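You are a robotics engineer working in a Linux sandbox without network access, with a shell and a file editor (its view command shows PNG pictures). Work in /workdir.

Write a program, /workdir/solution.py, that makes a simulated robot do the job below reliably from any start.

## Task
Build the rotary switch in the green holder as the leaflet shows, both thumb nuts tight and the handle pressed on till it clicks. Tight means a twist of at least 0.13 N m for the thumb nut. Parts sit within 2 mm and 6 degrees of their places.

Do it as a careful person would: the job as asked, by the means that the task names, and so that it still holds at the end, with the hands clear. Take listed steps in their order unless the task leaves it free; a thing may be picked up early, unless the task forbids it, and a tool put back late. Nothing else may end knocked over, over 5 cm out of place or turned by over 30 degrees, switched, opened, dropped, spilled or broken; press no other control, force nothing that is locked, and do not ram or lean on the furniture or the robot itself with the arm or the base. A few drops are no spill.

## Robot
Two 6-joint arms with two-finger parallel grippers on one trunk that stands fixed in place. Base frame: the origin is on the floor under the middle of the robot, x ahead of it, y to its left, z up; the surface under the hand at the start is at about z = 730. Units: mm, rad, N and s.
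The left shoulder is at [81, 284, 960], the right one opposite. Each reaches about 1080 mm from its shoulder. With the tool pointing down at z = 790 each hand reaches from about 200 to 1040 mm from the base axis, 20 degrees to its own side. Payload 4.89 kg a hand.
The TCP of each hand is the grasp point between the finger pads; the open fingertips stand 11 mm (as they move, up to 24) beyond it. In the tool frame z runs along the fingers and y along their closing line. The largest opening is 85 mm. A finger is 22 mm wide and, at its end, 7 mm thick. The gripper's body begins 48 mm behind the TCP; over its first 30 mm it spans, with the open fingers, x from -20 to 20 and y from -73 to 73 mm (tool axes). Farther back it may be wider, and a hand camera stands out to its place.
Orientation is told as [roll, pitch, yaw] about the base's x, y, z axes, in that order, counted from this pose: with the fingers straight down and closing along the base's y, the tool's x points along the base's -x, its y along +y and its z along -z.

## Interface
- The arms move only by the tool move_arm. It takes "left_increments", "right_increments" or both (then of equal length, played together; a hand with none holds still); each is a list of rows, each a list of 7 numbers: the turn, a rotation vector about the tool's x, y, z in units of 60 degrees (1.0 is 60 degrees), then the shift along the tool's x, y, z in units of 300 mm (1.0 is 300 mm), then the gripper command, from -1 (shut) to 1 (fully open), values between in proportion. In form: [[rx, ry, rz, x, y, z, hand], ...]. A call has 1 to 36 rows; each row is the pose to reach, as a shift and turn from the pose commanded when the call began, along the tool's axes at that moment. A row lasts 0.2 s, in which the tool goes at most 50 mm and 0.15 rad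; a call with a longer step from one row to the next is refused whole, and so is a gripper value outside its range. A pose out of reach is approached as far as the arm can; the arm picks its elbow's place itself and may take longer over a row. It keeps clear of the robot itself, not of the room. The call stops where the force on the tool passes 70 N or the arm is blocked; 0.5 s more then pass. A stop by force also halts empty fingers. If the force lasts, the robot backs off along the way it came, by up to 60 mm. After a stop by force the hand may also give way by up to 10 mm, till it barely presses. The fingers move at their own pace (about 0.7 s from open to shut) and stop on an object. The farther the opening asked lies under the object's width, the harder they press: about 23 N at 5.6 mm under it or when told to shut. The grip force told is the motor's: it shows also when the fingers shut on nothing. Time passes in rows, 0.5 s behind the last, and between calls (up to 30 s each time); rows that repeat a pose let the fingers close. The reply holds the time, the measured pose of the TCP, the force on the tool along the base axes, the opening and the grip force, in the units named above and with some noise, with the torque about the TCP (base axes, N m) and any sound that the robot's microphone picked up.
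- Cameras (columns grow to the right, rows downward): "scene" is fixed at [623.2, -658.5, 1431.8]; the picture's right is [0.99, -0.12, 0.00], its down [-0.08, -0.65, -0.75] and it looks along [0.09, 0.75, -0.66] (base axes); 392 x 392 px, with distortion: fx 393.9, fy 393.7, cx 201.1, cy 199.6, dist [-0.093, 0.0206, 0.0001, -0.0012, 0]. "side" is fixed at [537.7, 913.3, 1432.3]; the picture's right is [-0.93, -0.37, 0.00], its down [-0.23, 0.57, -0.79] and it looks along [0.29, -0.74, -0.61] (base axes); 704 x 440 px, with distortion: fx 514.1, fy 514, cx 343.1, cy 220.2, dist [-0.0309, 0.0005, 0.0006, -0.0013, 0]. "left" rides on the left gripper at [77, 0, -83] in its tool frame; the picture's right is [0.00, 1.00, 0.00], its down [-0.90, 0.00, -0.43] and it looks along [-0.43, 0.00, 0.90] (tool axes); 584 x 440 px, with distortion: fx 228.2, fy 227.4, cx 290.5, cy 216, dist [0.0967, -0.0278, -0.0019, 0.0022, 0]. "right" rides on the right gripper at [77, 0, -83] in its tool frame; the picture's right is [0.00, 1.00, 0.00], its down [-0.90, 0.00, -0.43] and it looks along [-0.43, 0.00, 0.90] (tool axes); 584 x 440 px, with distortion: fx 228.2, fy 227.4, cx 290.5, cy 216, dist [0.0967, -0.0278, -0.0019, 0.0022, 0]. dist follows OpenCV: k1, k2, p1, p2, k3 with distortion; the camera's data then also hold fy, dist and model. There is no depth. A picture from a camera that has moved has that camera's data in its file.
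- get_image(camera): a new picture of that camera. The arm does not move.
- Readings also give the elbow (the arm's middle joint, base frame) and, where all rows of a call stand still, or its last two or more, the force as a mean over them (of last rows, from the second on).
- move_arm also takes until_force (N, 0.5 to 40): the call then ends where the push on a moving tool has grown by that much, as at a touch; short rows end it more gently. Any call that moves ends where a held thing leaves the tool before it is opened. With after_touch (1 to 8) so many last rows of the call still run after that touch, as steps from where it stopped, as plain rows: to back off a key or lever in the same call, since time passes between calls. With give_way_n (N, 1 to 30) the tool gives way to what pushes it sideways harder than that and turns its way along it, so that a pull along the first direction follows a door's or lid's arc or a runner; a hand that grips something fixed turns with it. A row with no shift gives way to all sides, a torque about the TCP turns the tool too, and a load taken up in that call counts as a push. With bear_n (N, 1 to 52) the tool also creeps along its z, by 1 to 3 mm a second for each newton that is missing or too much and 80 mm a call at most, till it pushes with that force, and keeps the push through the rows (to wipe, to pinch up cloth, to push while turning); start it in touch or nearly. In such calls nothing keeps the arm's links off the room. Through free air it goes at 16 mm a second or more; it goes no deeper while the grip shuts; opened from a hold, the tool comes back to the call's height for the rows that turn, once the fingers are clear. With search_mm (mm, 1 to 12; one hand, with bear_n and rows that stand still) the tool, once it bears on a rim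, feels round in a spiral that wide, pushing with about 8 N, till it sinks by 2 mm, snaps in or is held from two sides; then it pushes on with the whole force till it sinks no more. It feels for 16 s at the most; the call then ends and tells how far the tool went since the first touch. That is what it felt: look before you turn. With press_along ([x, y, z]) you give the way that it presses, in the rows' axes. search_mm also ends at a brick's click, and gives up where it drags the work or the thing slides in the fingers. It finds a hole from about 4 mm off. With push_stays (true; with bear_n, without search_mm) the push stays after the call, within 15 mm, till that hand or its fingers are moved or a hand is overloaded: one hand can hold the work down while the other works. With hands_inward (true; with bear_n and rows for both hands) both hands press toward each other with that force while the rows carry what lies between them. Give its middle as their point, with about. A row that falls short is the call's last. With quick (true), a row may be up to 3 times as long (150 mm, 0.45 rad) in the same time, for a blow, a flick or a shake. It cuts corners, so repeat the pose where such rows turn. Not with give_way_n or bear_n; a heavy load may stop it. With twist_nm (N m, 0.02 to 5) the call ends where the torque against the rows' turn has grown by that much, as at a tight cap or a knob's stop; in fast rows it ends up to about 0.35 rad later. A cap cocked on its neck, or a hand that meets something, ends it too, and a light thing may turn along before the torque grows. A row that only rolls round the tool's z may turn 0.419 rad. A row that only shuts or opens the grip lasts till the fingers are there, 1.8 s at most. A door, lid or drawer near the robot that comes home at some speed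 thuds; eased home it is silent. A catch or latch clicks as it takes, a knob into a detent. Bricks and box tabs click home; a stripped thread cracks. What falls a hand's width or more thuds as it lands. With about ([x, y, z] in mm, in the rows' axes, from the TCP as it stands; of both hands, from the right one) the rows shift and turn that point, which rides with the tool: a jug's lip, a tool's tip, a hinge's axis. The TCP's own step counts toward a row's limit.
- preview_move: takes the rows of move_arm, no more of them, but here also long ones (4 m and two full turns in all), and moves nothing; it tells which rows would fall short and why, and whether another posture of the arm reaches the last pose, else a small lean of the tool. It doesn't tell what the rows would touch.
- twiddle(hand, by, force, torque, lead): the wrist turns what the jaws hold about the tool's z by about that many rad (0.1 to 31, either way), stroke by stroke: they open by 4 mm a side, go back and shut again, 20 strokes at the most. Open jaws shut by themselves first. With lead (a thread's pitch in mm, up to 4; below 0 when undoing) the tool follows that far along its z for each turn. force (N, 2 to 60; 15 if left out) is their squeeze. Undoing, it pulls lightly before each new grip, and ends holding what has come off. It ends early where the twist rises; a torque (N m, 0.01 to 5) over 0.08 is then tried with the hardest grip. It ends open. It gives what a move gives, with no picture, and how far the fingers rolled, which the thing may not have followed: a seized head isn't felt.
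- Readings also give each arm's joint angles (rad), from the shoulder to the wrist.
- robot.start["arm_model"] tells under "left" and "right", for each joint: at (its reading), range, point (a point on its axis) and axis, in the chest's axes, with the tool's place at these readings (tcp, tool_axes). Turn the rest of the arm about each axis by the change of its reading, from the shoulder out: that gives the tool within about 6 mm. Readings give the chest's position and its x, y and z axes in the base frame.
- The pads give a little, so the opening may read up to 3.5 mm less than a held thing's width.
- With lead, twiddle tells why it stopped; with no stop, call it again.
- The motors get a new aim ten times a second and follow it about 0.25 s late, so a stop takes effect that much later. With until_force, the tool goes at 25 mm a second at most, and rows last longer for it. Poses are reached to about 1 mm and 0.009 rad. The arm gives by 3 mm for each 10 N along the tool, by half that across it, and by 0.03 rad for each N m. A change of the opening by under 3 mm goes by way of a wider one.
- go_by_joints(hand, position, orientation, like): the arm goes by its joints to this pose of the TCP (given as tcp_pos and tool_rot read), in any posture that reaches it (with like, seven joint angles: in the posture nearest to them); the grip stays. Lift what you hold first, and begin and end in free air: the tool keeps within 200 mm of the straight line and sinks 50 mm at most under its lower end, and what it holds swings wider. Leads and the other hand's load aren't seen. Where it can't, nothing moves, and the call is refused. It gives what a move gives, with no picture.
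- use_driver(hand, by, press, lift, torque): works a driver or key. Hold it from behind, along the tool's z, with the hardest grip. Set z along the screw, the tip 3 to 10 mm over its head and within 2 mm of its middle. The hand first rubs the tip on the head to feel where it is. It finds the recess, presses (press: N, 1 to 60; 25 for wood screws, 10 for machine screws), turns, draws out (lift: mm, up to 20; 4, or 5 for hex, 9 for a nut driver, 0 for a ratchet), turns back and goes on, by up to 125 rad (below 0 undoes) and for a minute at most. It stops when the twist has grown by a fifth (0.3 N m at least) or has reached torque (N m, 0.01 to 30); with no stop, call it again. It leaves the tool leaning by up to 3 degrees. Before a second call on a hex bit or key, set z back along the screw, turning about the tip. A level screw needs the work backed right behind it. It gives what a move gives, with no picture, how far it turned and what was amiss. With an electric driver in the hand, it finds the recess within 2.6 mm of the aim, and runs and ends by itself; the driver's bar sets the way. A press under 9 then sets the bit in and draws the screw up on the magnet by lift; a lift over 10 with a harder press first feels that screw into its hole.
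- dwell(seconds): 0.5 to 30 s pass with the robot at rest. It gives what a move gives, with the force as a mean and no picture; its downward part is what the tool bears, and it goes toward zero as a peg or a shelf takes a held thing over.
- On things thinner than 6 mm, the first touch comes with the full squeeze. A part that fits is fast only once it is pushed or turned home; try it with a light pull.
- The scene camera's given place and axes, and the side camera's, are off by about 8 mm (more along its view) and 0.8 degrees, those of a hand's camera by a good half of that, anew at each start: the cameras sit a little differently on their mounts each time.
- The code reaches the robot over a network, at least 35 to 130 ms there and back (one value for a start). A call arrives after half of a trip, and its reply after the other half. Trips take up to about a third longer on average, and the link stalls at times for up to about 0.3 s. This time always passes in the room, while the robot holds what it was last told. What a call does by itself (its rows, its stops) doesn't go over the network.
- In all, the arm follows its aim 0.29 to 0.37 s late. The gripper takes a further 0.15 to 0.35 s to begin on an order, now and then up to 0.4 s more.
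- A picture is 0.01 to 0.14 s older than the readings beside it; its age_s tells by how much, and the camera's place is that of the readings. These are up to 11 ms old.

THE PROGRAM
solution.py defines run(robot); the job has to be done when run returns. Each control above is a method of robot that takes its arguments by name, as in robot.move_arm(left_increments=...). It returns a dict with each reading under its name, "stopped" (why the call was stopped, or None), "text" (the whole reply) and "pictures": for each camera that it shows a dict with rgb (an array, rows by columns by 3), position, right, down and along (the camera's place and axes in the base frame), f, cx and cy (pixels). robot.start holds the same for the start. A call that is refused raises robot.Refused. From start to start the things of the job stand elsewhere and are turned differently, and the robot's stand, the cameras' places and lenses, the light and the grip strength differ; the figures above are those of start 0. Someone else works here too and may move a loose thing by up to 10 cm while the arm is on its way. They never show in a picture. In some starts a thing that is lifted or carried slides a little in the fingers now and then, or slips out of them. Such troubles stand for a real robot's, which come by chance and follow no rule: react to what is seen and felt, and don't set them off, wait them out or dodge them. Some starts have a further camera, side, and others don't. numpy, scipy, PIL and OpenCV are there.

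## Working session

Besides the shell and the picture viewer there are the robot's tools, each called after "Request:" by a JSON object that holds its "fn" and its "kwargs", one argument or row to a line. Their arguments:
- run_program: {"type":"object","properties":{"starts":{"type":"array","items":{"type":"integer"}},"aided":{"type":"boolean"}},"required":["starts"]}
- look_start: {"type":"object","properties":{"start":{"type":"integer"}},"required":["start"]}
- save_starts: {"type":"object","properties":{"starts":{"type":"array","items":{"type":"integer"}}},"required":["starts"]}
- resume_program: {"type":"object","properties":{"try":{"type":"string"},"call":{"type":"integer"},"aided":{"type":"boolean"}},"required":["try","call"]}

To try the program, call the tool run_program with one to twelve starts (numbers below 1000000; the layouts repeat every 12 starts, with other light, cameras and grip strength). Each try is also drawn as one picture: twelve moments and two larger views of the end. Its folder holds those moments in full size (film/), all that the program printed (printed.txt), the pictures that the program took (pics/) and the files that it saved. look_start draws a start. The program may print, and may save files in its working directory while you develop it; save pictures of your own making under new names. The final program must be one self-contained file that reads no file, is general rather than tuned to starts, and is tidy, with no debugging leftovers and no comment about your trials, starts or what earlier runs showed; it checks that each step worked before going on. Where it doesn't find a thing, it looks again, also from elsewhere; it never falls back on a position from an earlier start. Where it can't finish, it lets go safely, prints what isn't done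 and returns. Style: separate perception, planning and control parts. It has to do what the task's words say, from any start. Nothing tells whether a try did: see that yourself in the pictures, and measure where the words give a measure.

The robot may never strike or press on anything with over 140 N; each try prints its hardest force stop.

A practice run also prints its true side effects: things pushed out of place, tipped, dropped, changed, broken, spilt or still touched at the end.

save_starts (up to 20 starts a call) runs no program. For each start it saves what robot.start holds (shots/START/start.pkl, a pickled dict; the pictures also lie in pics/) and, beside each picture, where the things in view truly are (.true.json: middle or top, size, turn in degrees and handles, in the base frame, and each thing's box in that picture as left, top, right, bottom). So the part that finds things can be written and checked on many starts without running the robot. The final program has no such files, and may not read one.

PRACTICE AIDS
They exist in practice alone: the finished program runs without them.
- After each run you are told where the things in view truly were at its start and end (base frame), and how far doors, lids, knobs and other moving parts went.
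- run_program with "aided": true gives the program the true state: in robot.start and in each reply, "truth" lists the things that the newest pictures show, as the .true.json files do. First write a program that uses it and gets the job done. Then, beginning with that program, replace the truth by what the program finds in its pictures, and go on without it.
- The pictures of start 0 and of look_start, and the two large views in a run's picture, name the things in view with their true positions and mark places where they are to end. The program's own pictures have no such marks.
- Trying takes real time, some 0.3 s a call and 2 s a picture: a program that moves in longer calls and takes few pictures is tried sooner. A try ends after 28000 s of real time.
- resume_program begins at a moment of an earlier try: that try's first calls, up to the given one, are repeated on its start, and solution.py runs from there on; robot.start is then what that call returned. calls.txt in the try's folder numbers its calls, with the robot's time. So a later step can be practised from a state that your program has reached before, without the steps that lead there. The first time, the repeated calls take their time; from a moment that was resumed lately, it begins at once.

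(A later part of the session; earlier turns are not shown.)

```bash
cd /workdir/src; cat a_head.py b_geometry.py c_kit.py
```

```text
"""Builds the rotary switch in the green holder, step by step as the leaflet shows.

Sections: geometry, the kit (shapes and steps), perception, planning, control, the job.
Lengths are in mm, angles in rad, forces in N; poses are in the base frame unless named otherwise.
"""
from dataclasses import dataclass
from itertools import islice, product

import cv2
import numpy as np
from scipy.spatial.transform import Rotation


# ======================================================================================
# Geometry
# ======================================================================================

UP = np.array([0.0, 0.0, 1.0])
FINGERS_DOWN = np.diag([-1.0, 1.0, -1.0])
QUARTER = np.pi / 2


def turn(vector):
    """Rotation matrix of a rotation vector."""
    return cv2.Rodrigues(np.asarray(vector, float))[0]


def turn_vector(matrix):
    return Rotation.from_matrix(matrix).as_rotvec()


def about_z(angle):
    c, s = np.cos(angle), np.sin(angle)
    return np.array([[c, -s, 0.0], [s, c, 0.0], [0.0, 0.0, 1.0]])


def wrap(angle, period=2 * np.pi):
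    return (angle + period / 2) % period - period / 2


def norm(vectors):
    return np.linalg.norm(vectors, axis=-1)


def unit(vectors):
    return vectors / np.maximum(norm(vectors), 1e-9)[..., None]


class Pose:
    """A rigid placement: position p and axes R (as columns)."""

    def __init__(self, p=(0, 0, 0), R=None):
        self.p = np.array(p, float)
        self.R = np.eye(3) if R is None else R

    @staticmethod
    def upright(x, y, z, yaw=0.0):
        return Pose((x, y, z), about_z(yaw))

    def __matmul__(self, other):
        return Pose(self.p + self.R @ other.p, self.R @ other.R)

    def inverse(self):
        return Pose(-self.R.T @ self.p, self.R.T)

    def apply(self, points):
        return np.asarray(points) @ self.R.T + self.p

    def local(self, points):
        return (np.asarray(points) - self.p) @ self.R

    def shifted(self, by):
        return Pose(self.p + by, self.R)

    def raised(self, by):
        return self.shifted(UP * by)

    def at_height(self, z):
        return self.raised(z - self.p[2])

    @property
    def yaw(self):
        return np.arctan2(self.R[1, 0], self.R[0, 0])


def distance_between(a, b):
    """The level distance between two poses."""
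    return norm((a.p - b.p)[:2])


def close_to(a, b, distance, angle):
    return distance_between(a, b) < distance and abs(wrap(a.yaw - b.yaw)) < angle


def mean_pose(poses):
    return Pose(np.mean([p.p for p in poses], 0), Rotation.from_matrix([p.R for p in poses]).mean().as_matrix())


def tool_axes(yaw, lean=(0.0, 0.0)):
    """Axes of a tool turned by yaw whose fingers then swing from straight down toward lean (x, y)."""
    return turn((lean[1], -lean[0], 0.0)) @ about_z(yaw) @ FINGERS_DOWN


def yaw_and_lean(axes):
    """The inverse of tool_axes."""
    lean = unit(axes[:2, 2]) * np.arccos(np.clip(-axes[2, 2], -1, 1))
    flat = turn((-lean[1], lean[0], 0.0)) @ axes @ FINGERS_DOWN
    return np.arctan2(flat[1, 0], flat[0, 0]), lean


class Kinematics:
    """Reach and wrist range of one arm, from the arm model that the robot reports."""

    MAX_STRETCH = 0.995
    MIN_STRETCH = 0.3

    def __init__(self, model, chest):
        points = np.array(model['point'], float)
        hinge = np.array(model['axis'][1], float)
        tcp, along = np.array(model['tcp'], float), np.array(model['tool_axes'][2], float)

        def span(a, b):
            return norm(np.cross(b - a, hinge))

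        self.shoulder = points[0] + chest
        self.length = span(points[1], points[3]) + span(points[3], points[4])
        self.hand = abs((tcp - points[5]) @ along)
        wrist = tcp - self.hand * along
        self.offset = (wrist - points[0]) @ hinge
        self.knuckle = span(points[4], wrist)
        self.roll_limit = model['range'][6][1] - 0.1

    def _posture(self, pose):
        wrist = pose.p - self.hand * pose.R[:, 2] - self.shoulder
        distance = max(norm(wrist[:2]), abs(self.offset) + 1)
        heading = np.arctan2(wrist[1], wrist[0]) - np.arcsin(self.offset / distance)
        hinge = np.array([-np.sin(heading), np.cos(heading), 0.0])
        outward = unit(np.cross(pose.R[:, 2], hinge))
        stretch = norm(wrist - self.offset * hinge - self.knuckle * outward) / self.length
        roll = np.arctan2(pose.R[:, 1] @ -outward, pose.R[:, 1] @ np.cross(outward, pose.R[:, 2]))
        return heading, stretch, roll

    def heading(self, pose):
        return self._posture(pose)[0]

    def stretch(self, pose):
        return self._posture(pose)[1]

    def roll(self, pose):
        return self._posture(pose)[2]

    def reaches(self, *poses):
        return all(self.MIN_STRETCH < stretch < self.MAX_STRETCH and abs(roll) < self.roll_limit
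                   for _, stretch, roll in map(self._posture, poses))

    def unwound_yaw(self, pose):
        """The tool's yaw, counted so that going evenly between two of them keeps the wrist in range."""
        near = self.heading(pose) + self.roll(pose)
        return near + wrap(yaw_and_lean(pose.R)[0] - near)


# ======================================================================================
# The hand and the kit
# ======================================================================================

TABLE = 730.0
FULL_GAP = 85.0
CAMERA_TILT = np.arctan2(0.43, 0.9028)
CAMERA_IN_TOOL = Pose((76.9, 0.0, -82.75), np.array([[0, -np.cos(CAMERA_TILT), -np.sin(CAMERA_TILT)],
                                                     [1, 0, 0],
                                                     [0, -np.sin(CAMERA_TILT), np.cos(CAMERA_TILT)]]))


def fingertip(gap):
    """How far the fingertips stand beyond the TCP: they swing on links as the gripper shuts."""
    return np.sqrt(57.5 ** 2 - (37 - (85.4 - gap) / 2) ** 2) - 33


FINGER_BOXES = 5


def hand_boxes(gap):
    """The hand as boxes (low corner, high corner) in the tool frame; each has a mirror image in y."""
    half, tip = gap / 2, fingertip(gap)
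    return np.array([
        [(-11, half, tip - 5), (11, half + 7, tip)],
        [(-11, half, tip - 38), (11, half + 13, tip - 5)],
        [(-14, half, tip - 58), (14, half + 31, tip - 38)],
        [(-19.5, 7, -48), (19.5, half + 19, tip - 37)],
        [(-20, 0, -107), (20, 62 + half * 0.28, -48)],
        [(-58, 0, -150), (40, 40, -85)],
        [(40, 0, -130), (98, 28, -78)],
        [(-60, 0, -310), (60, 60, -150)]], float)


@dataclass(frozen=True)
class Prism:
    """An upright block or, if hollow, a recess. Its plan is a rounded rectangle or (radius None) an ellipse."""
    size: tuple
    span: tuple
    radius: float | None = 0.0
    at: tuple = (0.0, 0.0)
    hollow: bool = False
    trust: tuple = (1.0, 0.3, 0.6)      # how well its top edge, foot and flanks show in pictures

    def outline(self, spacing):
        """Points round the plan and their outward normals."""
        half = np.array(self.size) / 2
        if self.radius is None:
            angles = np.linspace(0, 2 * np.pi, max(8, int(np.pi * half.sum() / spacing)), endpoint=False)
            circle = np.c_[np.cos(angles), np.sin(angles)]
            return circle * half + self.at, unit(circle / half)
        points, normals = [], []
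        for quadrant in range(4):
            a, b = half[::-1] if quadrant % 2 else half
            straight = b - max(self.radius, 0.7)
            along = np.linspace(-straight, straight, max(2, int(2 * straight / spacing) + 1))
            count = int(self.radius * QUARTER / spacing)
            angles = (np.arange(count) + 0.5) / max(count, 1) * QUARTER
            arc = np.c_[np.cos(angles), np.sin(angles)]
            flat = about_z(quadrant * QUARTER)[:2, :2].T
            points += [np.c_[np.full(len(along), a), along] @ flat, ((a, b) + (arc - 1) * self.radius) @ flat]
            normals += [np.tile(flat[0], (len(along), 1)), arc @ flat]
        return np.concatenate(points) + self.at, np.concatenate(normals)

    def covers(self, points, margin=0.0):
        """Which points lie within the plan, grown by the margin."""
        x, y = np.abs(points[..., 0] - self.at[0]), np.abs(points[..., 1] - self.at[1])
        a, b = self.size[0] / 2 + margin, self.size[1] / 2 + margin
        if self.radius is None:
            return (x / a) ** 2 + (y / b) ** 2 <= 1
        r = self.radius
        return np.maximum(x - a + r, 0) ** 2 + np.maximum(y - b + r, 0) ** 2 <= r * r


def recess(size, span, radius=0.0, at=(0.0, 0.0), floor=0.0, rim=1.0):
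    return Prism(size, span, radius, at, True, (rim, floor, 0.0))


def mark(size, z, radius=0.0, at=(0.0, 0.0), trust=1.0):
    """Something flat on a face, which shows by its outline only."""
    return Prism(size, (z - 0.01, z), radius, at, True, (trust, 0.0, 0.0))


class Shape:
    """A thing as prisms in its own frame, whose origin is the middle of its underside."""

    def __init__(self, name, colour, prisms, symmetry=np.pi):
        self.name, self.colour, self.prisms, self.symmetry = name, colour, prisms, symmetry
        self.blocks = [p for p in prisms if not p.hollow]
        self.height = max(p.span[1] for p in self.blocks)
        self.radius = max(norm(p.outline(1.0)[0]).max() for p in self.blocks)
        self.spacing = float(np.clip(self.radius / 16, 0.9, 3.0))
        rims = [(p, *p.outline(self.spacing), z, trust) for p in prisms
                for z, trust in zip(p.span[::-1], p.trust) if trust]
        self.rim_points = np.concatenate([np.c_[xy, np.full(len(xy), z)] for _, xy, _, z, _ in rims])
        self.rim_tangents = np.concatenate([np.c_[-n[:, 1], n[:, 0], np.zeros(len(n))] for _, _, n, _, _ in rims])
        self.rim_trust = np.concatenate([np.full(len(xy), trust) for _, xy, _, _, trust in rims])
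        self.flanks = [(p, p.outline(0.4)[0]) for p in self.blocks if p.trust[2]]
        self.skin = self._skin()
        self.box = np.array([self.skin.min(0), self.skin.max(0)])
        self.face = self._face()

    def _skin(self):
        """Points over the outside, for keeping clear of it."""
        rings = []
        for block in self.blocks:
            outline = block.outline(3.0)[0]
            for z in np.linspace(*block.span, 2 + int(np.diff(block.span)[0] / 8)):
                rings.append(np.c_[outline, np.full(len(outline), z)])
            top = self._grid(block, 8.0)
            rings.append(top[block.covers(top)])
        return np.concatenate(rings)

    def _face(self):
        """Points on the first block's top, away from edges, where its colour shows."""
        block = self.prisms[0]
        top = self._grid(block, self.spacing * 1.3)
        keep = block.covers(top, -1.0)
        for other in self.prisms[1:]:
            if other.span[1] >= block.span[1] > other.span[0] - 0.1 and other.span[1] - other.span[0] > 0.1:
                keep &= ~other.covers(top, 1.0)
        return top[keep]

    @staticmethod
    def _grid(block, step):
        x, y = (np.arange(-int(s / 2 / step), int(s / 2 / step) + 1) * step + c for s, c in zip(block.size, block.at))
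        return np.array([(a, b, block.span[1]) for a, b in product(x, y)])

    def solid(self, points, margin=0.0):
        inside = np.zeros(points.shape[:-1], bool)
        for prism in self.prisms:
            grow = -margin if prism.hollow else margin
            within = (points[..., 2] > prism.span[0]) & (points[..., 2] < prism.span[1]) & prism.covers(points, grow)
            inside = inside & ~within if prism.hollow else inside | within
        return inside

    def hides(self, points, eye, margin=-0.15):
        """Which points this shape hides from the eye; all in its own frame."""
        levels = np.unique([z + d for p in self.prisms for z in p.span for d in (-0.05, 0.4)]
                           + list(np.arange(2.0, self.height, 4.0)))
        rise = np.maximum(eye[2] - points[:, 2], 1e-3)
        share = (levels[levels < min(self.height, eye[2])] - points[:, 2:]) / rise[:, None]
        on_ray = points[:, None] + share[..., None] * (eye - points)[:, None]
        return (self.solid(on_ray, margin) & (share * rise[:, None] > 0.1)).any(1)

    def edges(self, eye):
        """Points on the edges that show from the eye, their tangents and how far each is trusted."""
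        points, tangents, trust = [self.rim_points], [self.rim_tangents], [self.rim_trust]
        for block, outline in self.flanks:
            to_middle, to_outline = np.array(block.at) - eye[:2], outline - eye[:2]
            if block.covers(eye, 2.0):
                continue
            bearing = np.arctan2(to_outline @ (-to_middle[1], to_middle[0]), to_outline @ to_middle)
            z = np.arange(block.span[0] + 1.5, block.span[1] - 1, self.spacing * 1.5)
            for index in (bearing.argmin(), bearing.argmax()):
                points.append(np.c_[np.tile(outline[index], (len(z), 1)), z])
                tangents.append(np.tile(UP, (len(z), 1)))
                trust.append(np.full(len(z), block.trust[2]))
        points, tangents, trust = map(np.concatenate, (points, tangents, trust))
        seen = ~self.hides(points, eye)
        return points[seen], tangents[seen], trust[seen]


@dataclass(eq=False)
class Thing:
    """A shape at a pose, with how strongly the pictures speak for it."""
    shape: Shape
    pose: Pose
    score: float = 1.0

    @property
    def skin(self):
        return self.pose.apply(self.shape.skin)

    def hides(self, points, eye, margin):
        return self.shape.hides(self.pose.local(points), self.pose.local(eye), margin)

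    def covers(self, points, margin=0.0):
        """Which points lie within its plan."""
        return np.any([block.covers(self.pose.local(points), margin) for block in self.shape.blocks], 0)


ROD_OFFSET = 31.0
BRIDGE_OFFSET = 19.0
SIDES = (-1, 1)


def rod_holes(height):
    return [recess((6.1, 6.1), (0, height), None, (s * ROD_OFFSET, 0)) for s in SIDES]


def cam(name, colour, size):
    return Shape(name, colour, [Prism(size, (0, 10.8), None), recess((10.6, 7.6), (0, 10.8))])


def screws(at, z):
    return [mark((6.4, 6.4), z + 0.8, None, (x * at[0], y * at[1]), 0.4) for x in SIDES for y in SIDES]


LEAFLET = Shape('leaflet', 'ivory', [Prism((297, 420), (0, 1), at=(148.5, 0), trust=(1, 0, 0))])
LEAFLET_AXES = turn((0, -np.pi / 3, 0))
HOLDER = Shape('holder', 'green', [Prism((124.5, 99.8), (0, 17.8), 5, trust=(1, 0.1, 0.3)),
                                   recess((77, 57), (10, 17.8), floor=0.3), *screws((54.5, 43), 17.8)])
STAND = Shape('spindle stand', 'green', [Prism((55, 45), (0, 21.8), 5), *screws((19.5, 15.5), 21.8)])
SPINDLE = Shape('spindle', 'steel', [Prism((10, 7), (0, 87.5), trust=(0.5, 0.0, 1.0))])
REAR_PLATE = Shape('rear plate', 'black', [
    Prism((76, 56), (0, 17.8), 4), recess((10.6, 7.5), (8, 17.8)),
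    *[Prism((4.6, 4.6), (17.8, 80.5), None, (s * ROD_OFFSET, 0), trust=(0.2, 0, 0.7)) for s in SIDES]])
DECK = Shape('deck', 'ivory', [
    Prism((75.8, 56), (0, 14.9), 3.6), *rod_holes(14.9),
    *[recess((17, 10), (10.5, 14.9), at=(0, s * BRIDGE_OFFSET)) for s in SIDES],
    recess((26, 24.2), (10.5, 14.9), 4), recess((14.8, 12), (0, 10.5), 2)])
FRONT_PLATE = Shape('front plate', 'black', [
    Prism((76, 55.8), (0, 10.9), 4), *rod_holes(10.9),
    Prism((19.6, 16.8), (10.9, 17), trust=(0.7, 0.2, 0.3)), recess((14, 11), (0, 17), 2)])
MARKING_PLATE = Shape('marking plate', 'yellow', [Prism((40, 52), (0, 7.8), 4), recess((21, 18), (0, 7.8))])
RED_CAM = cam('red cam', 'red', (23.8, 17))
YELLOW_CAM = cam('yellow cam', 'yellow', (19, 21.8))
BLUE_CAM = cam('blue cam', 'blue', (21.8, 20))
BRIDGE = Shape('bridge', 'contact', [Prism((15.7, 9), (0, 10.6), 1), mark((13.4, 4.6), 11.3, trust=0.8),
                                     *[mark((3.6, 3.6), 11.6, None, (s * 4.8, 0), 0.3) for s in SIDES]])
NUT = Shape('thumb nut', 'brass', [Prism((17.2, 17.2), (3, 12), None), mark((5, 5), 12.7, None)], 0)
HANDLE = Shape('handle', 'red', [Prism((37, 11.2), (9.3, 25), 3.5, trust=(1, 0.2, 0.6)),
                                 Prism((25.7, 25.7), (0, 9.3), None, trust=(0.6, 0.3, 0.6))])

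SPINDLE_IN_STAND = Pose((0, 0, 4))


@dataclass(frozen=True)
class Grip:
    """How the fingers take a part."""
    along: str              # the part's axis along which they close
    width: float
    tip: float              # height of the fingertips over its underside
    offset: float = 0.0     # of the fingers from its middle, across the closing line
    pivot: float = 10.0     # how far behind the fingertips a pitched hand keeps that offset

    def hold(self, pitch=0.0):
        """The tool's pose in the part's frame, with the fingers pitched about the closing line."""
        yaw = QUARTER if self.along == 'x' else 0.0
        across = about_z(yaw)[:, 0]
        axes = tool_axes(yaw, across[:2] * pitch)
        tips = across * (self.offset + self.pivot * np.sin(pitch)) + UP * (self.tip + 11 * abs(np.sin(pitch)))
        return Pose(tips - axes[:, 2] * fingertip(self.width), axes)


FITTING_GRIPS = {       # these leave the fingers room where the part goes
    REAR_PLATE: [Grip('y', 56, 9.5, pivot=52)],
    SPINDLE: [Grip('x', 10, 66)],
    DECK: [Grip('y', 56, 8.5)],
    RED_CAM: [Grip('y', 17, 5.5)],
    YELLOW_CAM: [Grip('x', 19, 5.5), Grip('y', 21.8, 5.5)],
    BLUE_CAM: [Grip('y', 20, 5.5)],
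    BRIDGE: [Grip('x', 16, 5.5, -6.5), Grip('x', 16, 5.5, 6.5)],
    FRONT_PLATE: [Grip('y', 56, 3)],
    NUT: [Grip('y', 17.2, 1.8)],
    MARKING_PLATE: [Grip('y', 52, 2)],
    HANDLE: [Grip('y', 11.2, 11.5)]}


def shifting_grips(shape):
    """Grips that will do for moving a part to another place on the table."""
    if shape in (REAR_PLATE, NUT):
        return FITTING_GRIPS[shape]
    block = shape.blocks[0]
    tip = max(2.0, block.span[0] + 2, block.span[1] - 12)
    return [Grip('y', block.size[1], tip), Grip('x', block.size[0], tip)]


@dataclass(frozen=True)
class Step:
    """One part of the leaflet. Its seat is in the holder's frame, whose x runs along the line of the rods."""
    name: str
    shape: Shape
    seat: Pose
    entry: float        # the height of its underside at which it first meets the others

    @property
    def waiting_height(self):
        """Where it is held for a last look before it goes down."""
        return (self.entry if self.shape in (REAR_PLATE, SPINDLE) else SPINDLE_TOP) + 9


SPINDLE_TOP = 103.0
ROD_TOP = 91.0
PLATE_TOP = 84.0
THREAD_START = 88.5         # a nut's underside when it rests on the rod's end
NUT_PITCH = 0.8


def leaflet_steps():
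    def step(name, shape, entry, x=0.0, y=0.0, z=0.0, yaw=0.0):
        return Step(name, shape, Pose.upright(x, y, z, yaw), entry)

    steps = [step('rear plate', REAR_PLATE, HOLDER.height, z=10), step('spindle', SPINDLE, 28, z=15)]
    for level, shape in enumerate((RED_CAM, YELLOW_CAM, BLUE_CAM)):
        z = 28 + 15 * level
        steps += [step(f'deck {level + 1}', DECK, SPINDLE_TOP, z=z), step(shape.name, shape, SPINDLE_TOP, z=z + 10.5)]
        steps += [step(f'bridge {2 * level + n + 1}', BRIDGE, z + 15, y=side * BRIDGE_OFFSET, z=z + 10.5)
                  for n, side in enumerate(SIDES)]
    steps.append(step('front plate', FRONT_PLATE, SPINDLE_TOP, z=73))
    steps += [step(f'thumb nut {n + 1}', NUT, ROD_TOP, x=side * ROD_OFFSET, z=THREAD_START)
              for n, side in enumerate(SIDES)]
    return steps + [step('marking plate', MARKING_PLATE, SPINDLE_TOP, z=PLATE_TOP),
                    step('handle', HANDLE, SPINDLE_TOP, z=92, yaw=QUARTER)]
```

```bash
cd /workdir/src; cat d_perception.py e_bench.py
```

```text
# ======================================================================================
# Perception
# ======================================================================================

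class CameraMount:
    """What is learnt about one hand camera."""

    def __init__(self):
        self.told = CAMERA_IN_TOOL      # where the pictures' data put it on the tool
        self.offset = np.zeros(3)       # by how much those data differ from the arm's readings
        self.correction = Pose()        # from its told place to its real one

    def match_readings(self, views, tools):
        """Ties the pictures' camera data to the tool poses that were read with them."""
        axes = Rotation.from_matrix([tool.R.T @ view.told.R for view, tool in zip(views, tools)]).mean()
        rows = np.concatenate([np.c_[np.eye(3), tool.R] for tool in tools])
        spans = np.concatenate([view.told.p - tool.p for view, tool in zip(views, tools)])
        solution = np.linalg.solve(rows.T @ rows + np.diag([0.02, 0.02, 5, 0, 0, 0]), rows.T @ spans)
        self.offset, self.told = solution[:3], Pose(solution[3:], axes.as_matrix())


class View:
    """One picture with its camera. A hand camera's view also knows the hand, which hides part of it."""

    def __init__(self, picture, mount=None, gap=None):
        self.rgb = picture['rgb'].astype(np.float32)
        self.focal = np.array([picture['f'], picture.get('fy', picture['f'])])
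        self.centre = np.array([picture['cx'], picture['cy']])
        self.distortion = np.array(picture.get('dist', np.zeros(5)), float)
        axes = Rotation.from_matrix(np.array([picture[k] for k in ('right', 'down', 'along')], float).T)
        self.told = Pose(picture['position'], axes.as_matrix())
        self.mount, self.gap = mount or CameraMount(), gap
        self.limit = np.array(self.rgb.shape[1::-1]) - 1
        self._directions = None

    @property
    def camera(self):
        return self.told.shifted(-self.mount.offset) @ self.mount.correction

    @property
    def tool(self):
        return self.told.shifted(-self.mount.offset) @ self.mount.told.inverse()

    def project(self, points):
        """Pixels of the points; far outside the picture for those out of view."""
        local = self.camera.local(points)
        depth = np.maximum(local[..., 2], 1e-3)
        x, y = local[..., 0] / depth, local[..., 1] / depth
        k1, k2, p1, p2, _ = self.distortion
        r2 = x * x + y * y
        gain = 1 + r2 * (k1 + r2 * k2)
        pixels = np.stack([x * gain + 2 * p1 * x * y + p2 * (r2 + 2 * x * x),
                           y * gain + 2 * p2 * x * y + p1 * (r2 + 2 * y * y)], -1) * self.focal + self.centre
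        pixels[r2 > 2.6] = -1000
        return pixels

    def slopes(self, points):
        """Pixels of the points, and how they move (2 by 3) with each point."""
        pixels = self.project(points[:, None] + np.r_[np.zeros((1, 3)), np.eye(3) * 0.1])
        return pixels[:, 0], (pixels[:, 1:] - pixels[:, :1]).transpose(0, 2, 1) / 0.1

    def shows(self, points, border=3):
        """Which points lie in the picture and are not behind the hand."""
        pixels = self.project(points)
        shown = ((pixels >= border) & (pixels <= self.limit - border)).all(-1)
        if self.gap is None:
            return shown
        eye = (self.mount.told @ self.mount.correction).p
        rays = self.tool.local(points[shown]) - eye
        rays[np.abs(rays) < 1e-6] = 1e-6
        boxes = hand_boxes(self.gap)[:FINGER_BOXES] + np.array([[-1.0], [1.0]]) * 0.8
        hidden = np.zeros(len(rays), bool)
        for mirror in SIDES:
            flip = np.array([1, mirror, 1])
            for box in boxes:
                ends = (box[:, None] - eye * flip) / (rays * flip)
                hidden |= ends.min(0).max(1) < np.minimum(ends.max(0).min(1), 1.0)
        shown[shown] = ~hidden
        return shown

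    def sample(self, pixels, interpolation=cv2.INTER_LINEAR):
        pixels = pixels.astype(np.float32)
        return cv2.remap(self.rgb, pixels[..., 0], pixels[..., 1], interpolation, borderMode=cv2.BORDER_REPLICATE)

    def from_above(self, middle, size, step):
        """The level square round middle, redrawn as seen from above: colours, points and where it is seen."""
        offsets = np.arange(-size / 2, size / 2, step)
        points = middle + np.stack([*np.meshgrid(offsets, offsets), np.zeros((len(offsets),) * 2)], -1)
        coarse = self.shows(points[::4, ::4]).astype(np.uint8)
        seen = np.kron(coarse, np.ones((4, 4), np.uint8))[:len(offsets), :len(offsets)]
        return self.sample(self.project(points)), points, cv2.erode(seen, np.ones((5, 5))) > 0

    @property
    def directions(self):
        if self._directions is None:
            self._directions = edge_directions(self.rgb)
        return self._directions


def log_colour(rgb):
    return np.log(rgb + 25)


def edge_directions(rgb):
    """Per pixel, twice the angle of the colour gradient as a complex number, near 1 in size on clear edges."""
    smooth = cv2.GaussianBlur(log_colour(rgb), (0, 0), 0.7)
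    gradient = (cv2.Scharr(smooth, -1, 1, 0) + 1j * cv2.Scharr(smooth, -1, 0, 1)) / 32
    energy = (np.abs(gradient) ** 2).sum(2)
    floor = 0.03 ** 2 + 4 * np.median(energy) + 0.5 * cv2.GaussianBlur(energy, (0, 0), 2.0)
    return ((gradient ** 2).sum(2) / (energy + floor)).astype(np.complex64)


def picture_edges(view, shape, pose, cover=()):
    """The shape's edges that the view shows: points, pixels, their slopes, unit normals and trust."""
    eye = view.camera.p
    points, tangents, trust = shape.edges(pose.local(eye))
    points, tangents = pose.apply(points), tangents @ pose.R.T
    whole = trust.sum()
    keep = view.shows(points)
    for thing in cover:
        keep[keep] = ~thing.hides(points[keep], eye, 1.0)
    pixels, slopes = view.slopes(points[keep])
    tangents = np.einsum('nij,nj->ni', slopes, tangents[keep])
    trust = trust[keep] / whole * np.clip(norm(tangents) / norm(slopes[:, 0]), 0, 1)
    return points[keep], pixels, slopes, unit(tangents)[:, ::-1] * (1, -1), trust


def agreement(view, edges, shifts):
    """How well the picture's edges run along the given ones, for each shift of them: 0 to nearly 1."""
    _, pixels, slopes, normals, trust = edges
    moved = pixels[:, :, None].astype(np.float32) + slopes.astype(np.float32) @ shifts.T.astype(np.float32)
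    column, row = (np.clip(moved[:, i] + 0.5, 0, view.limit[i]).astype(np.int32) for i in (0, 1))
    wanted = (normals[:, 0] - 1j * normals[:, 1]) ** 2 * trust
    return (wanted.astype(np.complex64) @ view.directions[row, column]).real / max(trust.sum(), 0.45)


def score_in(view, shape, pose, cover=()):
    return float(agreement(view, picture_edges(view, shape, pose, cover), np.zeros((1, 3)))[0])


def search(view, shape, guess, reach, turn_by=np.pi, cover=()):
    """Tries all level shifts and turns round the guess. Returns the best pose and its agreement."""
    step = max(0.6, 1.1 * norm(guess.p - view.camera.p) / view.focal[0])
    count = int(np.ceil(reach / step))
    shifts = np.array([(x, y, 0) for x, y in product(np.arange(-count, count + 1) * step, repeat=2)])
    turn_by = min(turn_by, shape.symmetry / 2)
    count = int(np.ceil(turn_by * shape.radius / step / 2.2))
    best, best_score = guess, -1.0
    for angle in np.arange(-count, count + 1) * turn_by / max(count, 1):
        pose = guess @ Pose(R=about_z(angle))
        scores = agreement(view, picture_edges(view, shape, pose, cover), shifts)
        if scores.max() > best_score:
            best, best_score = pose.shifted(shifts[scores.argmax()]), scores.max()
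    return best, best_score


def measure_edges(view, shape, pose, reach, cover=()):
    """Looks across each edge for its true place. Returns points, px per mm of each, misses in px, weights."""
    points, pixels, slopes, normals, trust = picture_edges(view, shape, pose, cover)
    if not len(points):
        return points, points, trust, trust
    across = np.arange(-reach - 1, reach + 1.01, 0.5)
    line = pixels[:, None] + across[:, None] * normals[:, None]
    along = (normals[:, ::-1] * (1, -1))[:, None]
    profile = sum(view.sample(line + k * along, cv2.INTER_CUBIC) for k in (-0.8, 0, 0.8)) / 3
    step, across = norm(profile[:, 2:] - profile[:, :-2]), across[2:-2]
    peak = (step[:, 1:-1] >= step[:, 2:]) & (step[:, 1:-1] > step[:, :-2])
    index = (step[:, 1:-1] * peak * np.exp(-(across / reach) ** 2)).argmax(1)
    rows = np.arange(len(points))
    before, at, after = (step[rows, index + k] for k in range(3))
    miss = across[index] + 0.25 * np.clip((before - after) / np.minimum(before - 2 * at + after, -1e-6), -1, 1)
    contrast = np.clip(at / (5 + 0.08 * profile.mean((1, 2))), 0, 1) * peak[rows, index]
    return points, np.einsum('ni,nij->nj', normals, slopes), miss, trust * contrast ** 2


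def robust_step(jacobian, miss, weight, spread, so_far, scale):
    """The change of the unknowns that explains the misses best, outliers set aside, given their spreads."""
    change = np.zeros(len(spread))
    stiffness = np.diag(np.asarray(spread, float) ** -2)
    for _ in range(5):
        pull = jacobian.T * (400 * weight / (1 + ((miss - jacobian @ change) / scale) ** 2))
        change = np.linalg.solve(pull @ jacobian + stiffness, pull @ miss - stiffness @ so_far)
    return change


def pose_jacobian(points, gains, pose):
    """How the misses change as the points shift and turn with the pose, along its own axes."""
    return np.c_[gains @ pose.R, np.cross(points - pose.p, gains) @ pose.R]


def nudged(pose, change):
    return pose @ Pose(change[:3], turn(change[3:]))


FIXED = 1e-5
ON_LEVEL = (5, 5, FIXED, FIXED, FIXED, 0.3)


def refine(views, shape, pose, spread=ON_LEVEL, cover=(), reaches=(2.5, 2, 1.5, 1.5)):
    """Fits the shape's edges to the views. Returns the pose and its mean agreement."""
    total = np.zeros(6)
    for reach in reaches:
        points, gains, miss, weight = map(np.concatenate, zip(*(measure_edges(v, shape, pose, reach, cover)
                                                                for v in views)))
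        change = robust_step(pose_jacobian(points, gains, pose), miss, weight, spread, total, reach * 0.3)
        pose, total = nudged(pose, change), total + change
    return pose, float(np.mean([score_in(view, shape, pose, cover) for view in views]))


def adjust_mount(views, pose, measure, scales):
    """Fits the camera's mount and the pose of one fixed thing together to what measure finds in the views."""
    mount = views[0].mount
    spread = (20, 20, FIXED, FIXED, FIXED, 0.3, 8, 8, 8, 0.015, 0.015, 0.015)
    total = np.r_[np.zeros(6), mount.correction.p, turn_vector(mount.correction.R)]
    for scale in scales:
        rows = []
        for view in views:
            points, gains, miss, weight = measure(view, pose, scale)
            rows.append((np.c_[pose_jacobian(points, gains, pose), -pose_jacobian(points, gains, view.camera)],
                         miss, weight))
        change = robust_step(*map(np.concatenate, zip(*rows)), spread, total, scale * 0.3)
        pose, mount.correction = nudged(pose, change[:6]), nudged(mount.correction, change[6:])
        total += change
    return pose


def calibrate(views, shape, pose):
    """Finds the mount of the views' camera from one fixed thing seen from all round.

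    Returns the thing's pose and its agreement in each view.
    """
    sightings = {}

    def against_sighting(view, where, _):
        local, wanted, normals, trust = sightings[view]
        pixels, slopes = view.slopes(where.apply(local))
        gains = np.einsum('ni,nij->nj', normals, slopes)
        return where.apply(local), gains, ((wanted - pixels) * normals).sum(1), trust

    for reach, heights in ((26, (-14, -7, 0, 7, 14)), (6, (-3, 0, 3))):
        for view in views:
            found = [search(view, shape, pose.raised(height), reach, 0.03) for height in heights]
            seen, score = refine([view], shape, max(found, key=lambda f: f[1])[0], (5, 5, 5, 0.01, 0.01, 0.1))
            points, pixels, _, normals, trust = picture_edges(view, shape, seen)
            sightings[view] = seen.local(points), pixels, normals, trust * max(score, 0.0) ** 2
        pose = adjust_mount(views, pose, against_sighting, (40, 10, 3))
    pose = adjust_mount(views, pose, lambda view, where, reach: measure_edges(view, shape, where, reach),
                        (2.5, 2, 1.5, 1.5))
    return pose, [score_in(view, shape, pose) for view in views]


COLOUR_BOUNDS = {       # least and most of (log red/green, log green/blue, green)
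    'red': ((0.25, -0.4, 0), (3.0, 0.5, 255)),
    'yellow': ((-0.15, 0.4, 50), (0.55, 3.0, 255)),
    'brass': ((-0.15, 0.25, 10), (0.7, 3.0, 255)),
    'blue': ((-2.0, -1.5, 20), (-0.08, -0.17, 255)),
    'green': ((-1.0, -0.1, 20), (0.03, 0.6, 255)),
    'contact': ((-0.15, -0.12, 40), (0.38, 0.75, 255)),
    'ivory': ((-0.18, -0.18, 70), (0.3, 0.4, 255)),
    'black': ((-0.2, -0.25, 0), (0.25, 0.3, 150)),
    'steel': ((-3.0, -3.0, 0), (3.0, 3.0, 255))}


def is_colour(rgb, name):
    logs = np.log(rgb + 8)
    values = np.stack([logs[..., 0] - logs[..., 1], logs[..., 1] - logs[..., 2], rgb[..., 1]], -1)
    low, high = COLOUR_BOUNDS[name]
    return ((values >= low) & (values <= high)).all(-1)


def has_its_colour(view, shape, pose):
    face = pose.apply(shape.face)
    face = face[view.shows(face)]
    return len(face) > 0.2 * len(shape.face) and bool(
        is_colour(np.median(view.sample(view.project(face)[None])[0], 0), shape.colour))


def peaks(values, radius, least, count):
    """Row and column of the highest local maxima."""
    rows, columns = np.nonzero((values >= cv2.dilate(values, np.ones((2 * radius + 1,) * 2))) & (values > least))
    return [(rows[i], columns[i]) for i in np.argsort(-values[rows, columns])[:count]]


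def outline_spots(view, shape, middle, size, count):
    """Rough poses within a square at which the outline of the shape's top may lie."""
    top, step = shape.prisms[0], shape.radius / 22
    colours, points, seen = view.from_above(np.array([*middle[:2], TABLE + top.span[1]]), size, step)
    directions = edge_directions(colours) * seen
    rims = [p.outline(step) for p in shape.prisms if abs(p.span[1] - top.span[1]) < 0.1]
    outline, normals = (np.concatenate(parts) @ (1, 1j) for parts in zip(*rims))
    yaws, scores = np.arange(0, np.pi, np.pi / 32), []
    for spin in np.exp(1j * yaws):
        kernel, cells = np.zeros((47, 47), np.complex64), np.round(outline * spin / step) + 23 + 23j
        np.add.at(kernel, (cells.imag.astype(int), cells.real.astype(int)), (normals * spin) ** 2 / len(outline))
        scores.append(sum(cv2.filter2D(part(directions).copy(), -1, part(kernel).copy(),
                                       borderType=cv2.BORDER_CONSTANT) for part in (np.real, np.imag)))
    scores = np.array(scores)
    return [Pose.upright(*points[cell][:2], TABLE, yaws[scores[:, cell[0], cell[1]].argmax()])
            for cell in peaks(scores.max(0), 8, 0.17, count)]


def specks(view, middle, size):
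    """Small things that stand out from the ground within a square: their places and the colours round them."""
    colours, points, seen = view.from_above(np.array([*middle[:2], TABLE + 7]), size, 1.0)
    small = cv2.resize(colours, None, fx=1 / 3, fy=1 / 3, interpolation=cv2.INTER_AREA).astype(np.uint8)
    ground = cv2.resize(cv2.medianBlur(small, 17), colours.shape[1::-1]).astype(np.float32)
    difference = log_colour(colours) - log_colour(ground)
    light = difference.mean(2, keepdims=True)
    contrast = np.hypot(light[..., 0], 2 * norm(difference - light)) * seen
    contrast = cv2.GaussianBlur(np.minimum(contrast, 0.5), (0, 0), 5)
    return [(points[r, c] - UP * 7, colours[max(r - 9, 0):r + 10, max(c - 9, 0):c + 10])
            for r, c in peaks(contrast, 7, 0.055, 60)]


def recognise(view, shape, guess, reach, turn_by=np.pi, cover=()):
    """The shape near the guess, or None if the view shows nothing of its form and colour there."""
    pose, score = search(view, shape, guess, reach, turn_by, cover)
    if score < 0.2:
        return None
    pose, score = refine([view], shape, pose, cover=cover)
    return Thing(shape, pose, score) if score > 0.25 and has_its_colour(view, shape, pose) else None


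def best_of(things):
    return max(filter(None, things), key=lambda thing: thing.score, default=None)


def without_repeats(things):
    kept = []
    for thing in sorted(things, key=lambda t: -t.score):
        if not any(other.shape is thing.shape and distance_between(other.pose, thing.pose) < 5 for other in kept):
            kept.append(thing)
    return kept


def cross_check(views, thing, known=()):
    """The thing fitted to the nearest views that show it. It scores what the two best of them give."""
    top = (thing.pose.p + UP * thing.shape.height / 2)[None]
    views = [view for view in views if view.shows(top, 8)[0]
             and not any(other.hides(top, view.camera.p, 0.0)[0] for other in known)]
    views = sorted(views, key=lambda view: norm(view.camera.p - top[0]))[:4]
    if len(views) < 2:
        return Thing(thing.shape, thing.pose, 0.1 + thing.score / 2)
    pose, _ = refine(views, thing.shape, thing.pose, reaches=(2, 1.5))
    return Thing(thing.shape, pose, float(np.mean(sorted(score_in(v, thing.shape, pose) for v in views)[-2:])))


def find_fixture(looks, shape, size, known=()):
    """The holder or the stand, or None. Looks are pairs of a view and the middle of the square to search in it."""
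    found = [recognise(view, shape, guess, 10, 0.1) for view, middle in looks
             for guess in outline_spots(view, shape, middle, size, 5)
             if not any(thing.covers(guess.p) for thing in known)]
    best = best_of(cross_check([view for view, _ in looks], thing) for thing in without_repeats(filter(None, found)))
    return best if best and best.score > 0.3 else None


def find_leaflet(views, holder):
    """The leaflet, which leans back somewhere behind the holder."""
    shifts = np.array([(x, y, 0) for x, y in product(np.arange(-15, 15, 1.5), repeat=2)])
    found = []
    for x, y in product(range(150, 241, 30), range(-150, 151, 30)):
        guess = Pose(holder.p + (x, y, 4.5), LEAFLET_AXES)
        scores = np.mean([agreement(view, picture_edges(view, LEAFLET, guess), shifts) for view in views], 0)
        found.append(Thing(LEAFLET, guess.shifted(shifts[scores.argmax()]), scores.max()))
    return best_of(found)


def find_parts(view, shapes, middle, size, known):
    """Sightings of the shapes on the table within a square, clear of the known things.

    Also returns the places of all small things seen there, whatever they are.
    """
    def free(point, things, margin):
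        point = (point + UP * 5)[None]
        return not any((thing.covers(point, margin) | thing.hides(point, view.camera.p, margin))[0]
                       for thing in things)

    found = []
    for pattern, kinds in ((REAR_PLATE, (DECK, FRONT_PLATE, REAR_PLATE)), (MARKING_PLATE, (MARKING_PLATE,))):
        kinds = [shape for shape in kinds if shape in shapes]
        for guess in outline_spots(view, pattern, middle, size, 6) if kinds else ():
            if free(guess.p, known, 0.0):
                found += filter(None, (recognise(view, shape, guess, 7, 0.1) for shape in kinds))
    large = [*known, *(thing for thing in found if thing.score > 0.42)]
    places = [(place, colours) for place, colours in specks(view, middle, size) if free(place, large, 5.0)]
    for place, colours in places:
        for shape in shapes:
            if shape.radius < 25 and is_colour(colours, shape.colour).mean() > 0.12:
                found += filter(None, [recognise(view, shape, Pose(place), 5 + shape.radius * 0.35)])
    return found, [place for place, _ in places]


def identify(view, part, shapes, cover):
    """What a close view shows at the part's place: the part, another of about its size, or None."""
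    rivals = [shape for shape in dict.fromkeys(shapes)
              if shape is not part.shape and shape is not SPINDLE and 0.7 < shape.radius / part.shape.radius < 1.4]
    itself = recognise(view, part.shape, part.pose, 9, 0.3, cover)
    rival = best_of(recognise(view, shape, part.pose, 4, cover=cover) for shape in rivals)
    if rival and rival.score > max(0.35, itself.score + 0.05 if itself else 0.0):
        return rival
    return itself if itself and itself.score > 0.3 else None


def true_seat(view, step, seat, settled, load):
    """A bridge's seat moves with the deck, which has some play on the rods."""
    if step.shape is not BRIDGE:
        return seat
    deck = next(thing for thing in settled[::-1] if thing.shape is DECK)
    cover = [Thing(load.shape, view.tool @ load.pose), *settled[settled.index(deck) + 1:],
             *(thing for thing in settled if thing.shape in (REAR_PLATE, SPINDLE))]
    pose, score = refine([view], DECK, deck.pose, (1, 1, FIXED, FIXED, FIXED, 0.02), cover)
    if score < 0.3 or not close_to(pose, deck.pose, 1.8, 0.04):
        return seat
    return pose @ deck.pose.inverse() @ seat


def seated_pose(views, thing, settled):
    """The fitted part as the views show it."""
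    pose, score = refine(views, thing.shape, thing.pose, (2, 2, 1, 0.03, 0.03, 0.05), settled, (3, 2, 1.5, 1.5))
    return Thing(thing.shape, pose, score)


def overlap(a, b):
    """Whether two things could not both be where they were seen."""
    return bool(distance_between(a.pose, b.pose) < a.shape.radius + b.shape.radius + 2
                and (a.covers(b.skin, 1.0).any() or b.covers(a.skin, 1.0).any()))


class Bench:
    """What is known about the things on the table."""

    SIDE_LIMITS = (-580.0, 525.0)       # counted from the holder, the neighbours' tall things begin here
    KIT_LIMITS = (-520.0, 430.0)        # and their small ones here

    def __init__(self, holder, leaflet, steps):
        self.holder, self.leaflet = holder, leaflet
        self.stand = self.spindle = None
        self.missing = [step.shape for step in steps]
        self.fitted = []
        self.sightings = []
        self.specks = []

    @property
    def settled(self):
        """The things that stay where they are."""
        return [thing for thing in (self.holder, self.stand, *self.fitted) if thing]

    def seat(self, step):
        return self.holder.pose @ step.seat

    def note(self, looks, size):
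        """Takes in what views show within squares; looks are pairs of a view and its square's middle."""
        if not self.stand:
            self.stand = find_fixture(looks, STAND, size, [self.holder, self.leaflet])
            self.spindle = self.stand and Thing(SPINDLE, self.stand.pose @ SPINDLE_IN_STAND)
        known = [self.leaflet, *self.settled, *filter(None, [self.spindle])]
        shapes = [shape for shape in dict.fromkeys(self.missing) if shape is not SPINDLE]
        found = []
        for view, middle in looks:
            things, places = find_parts(view, shapes, middle, size, known)
            found += filter(self._may_be_ours, things)
            self.specks += places
        views = [view for view, _ in looks]
        fresh = [cross_check(views, thing, known) for thing in without_repeats(found)]
        self.sightings = without_repeats(self.sightings + [thing for thing in fresh if thing.score > 0.2])

    def _may_be_ours(self, thing):
        side = thing.pose.p[1] - self.holder.pose.p[1]
        return thing.shape.radius > 25 or self.KIT_LIMITS[0] < side < self.KIT_LIMITS[1]

    def loose(self):
        """The parts that are still missing, where they most likely are; the surest first."""
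        parts = []
        for thing in self.sightings:
            wanted = sum(p.shape is thing.shape for p in parts) < self.missing.count(thing.shape)
            if wanted and not any(overlap(thing, other) for other in [*parts, *self.settled]):
                parts.append(thing)
        return [*filter(None, [self.spindle]), *parts]

    def forget(self, thing):
        """Drops all that was seen at the thing's place."""
        if thing.shape is SPINDLE:
            self.spindle = None
        self.sightings = [other for other in self.sightings if not thing.covers(other.pose.p, 3.0)]
        self.specks = [place for place in self.specks if not thing.covers(place, 8.0)]

    def confirm(self, thing):
        """Takes the thing as surely there."""
        self.forget(thing)
        if thing.shape is SPINDLE:
            self.spindle = thing
        else:
            self.sightings.insert(0, thing)
        thing.score = 1.0

    def mark_fitted(self, thing):
        self.fitted.append(thing)
        self.missing.remove(thing.shape)

    def surroundings(self):
        """Points on the leaflet, on the cheeks that prop it, and on the bounds toward the neighbours."""
        board = self.leaflet.skin
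        rim = board[np.abs(self.leaflet.pose.local(board)[:, 1]) > 209][::8]
        cheeks = np.concatenate([rim - UP * drop for drop in range(12, 260, 12)])
        bounds = [(x, y, z) for x in range(-100, 400, 20) for y in self.SIDE_LIMITS for z in range(40, 340, 20)]
        return np.concatenate([board, cheeks[cheeks[:, 2] > TABLE], self.holder.pose.p + bounds])

    def obstacles(self, without=None):
        """Points on everything that the hand has to keep clear of."""
        things = [thing for thing in self.settled + self.loose() if thing is not without]
        return np.concatenate([self.surroundings(), *(thing.skin for thing in things)])
```

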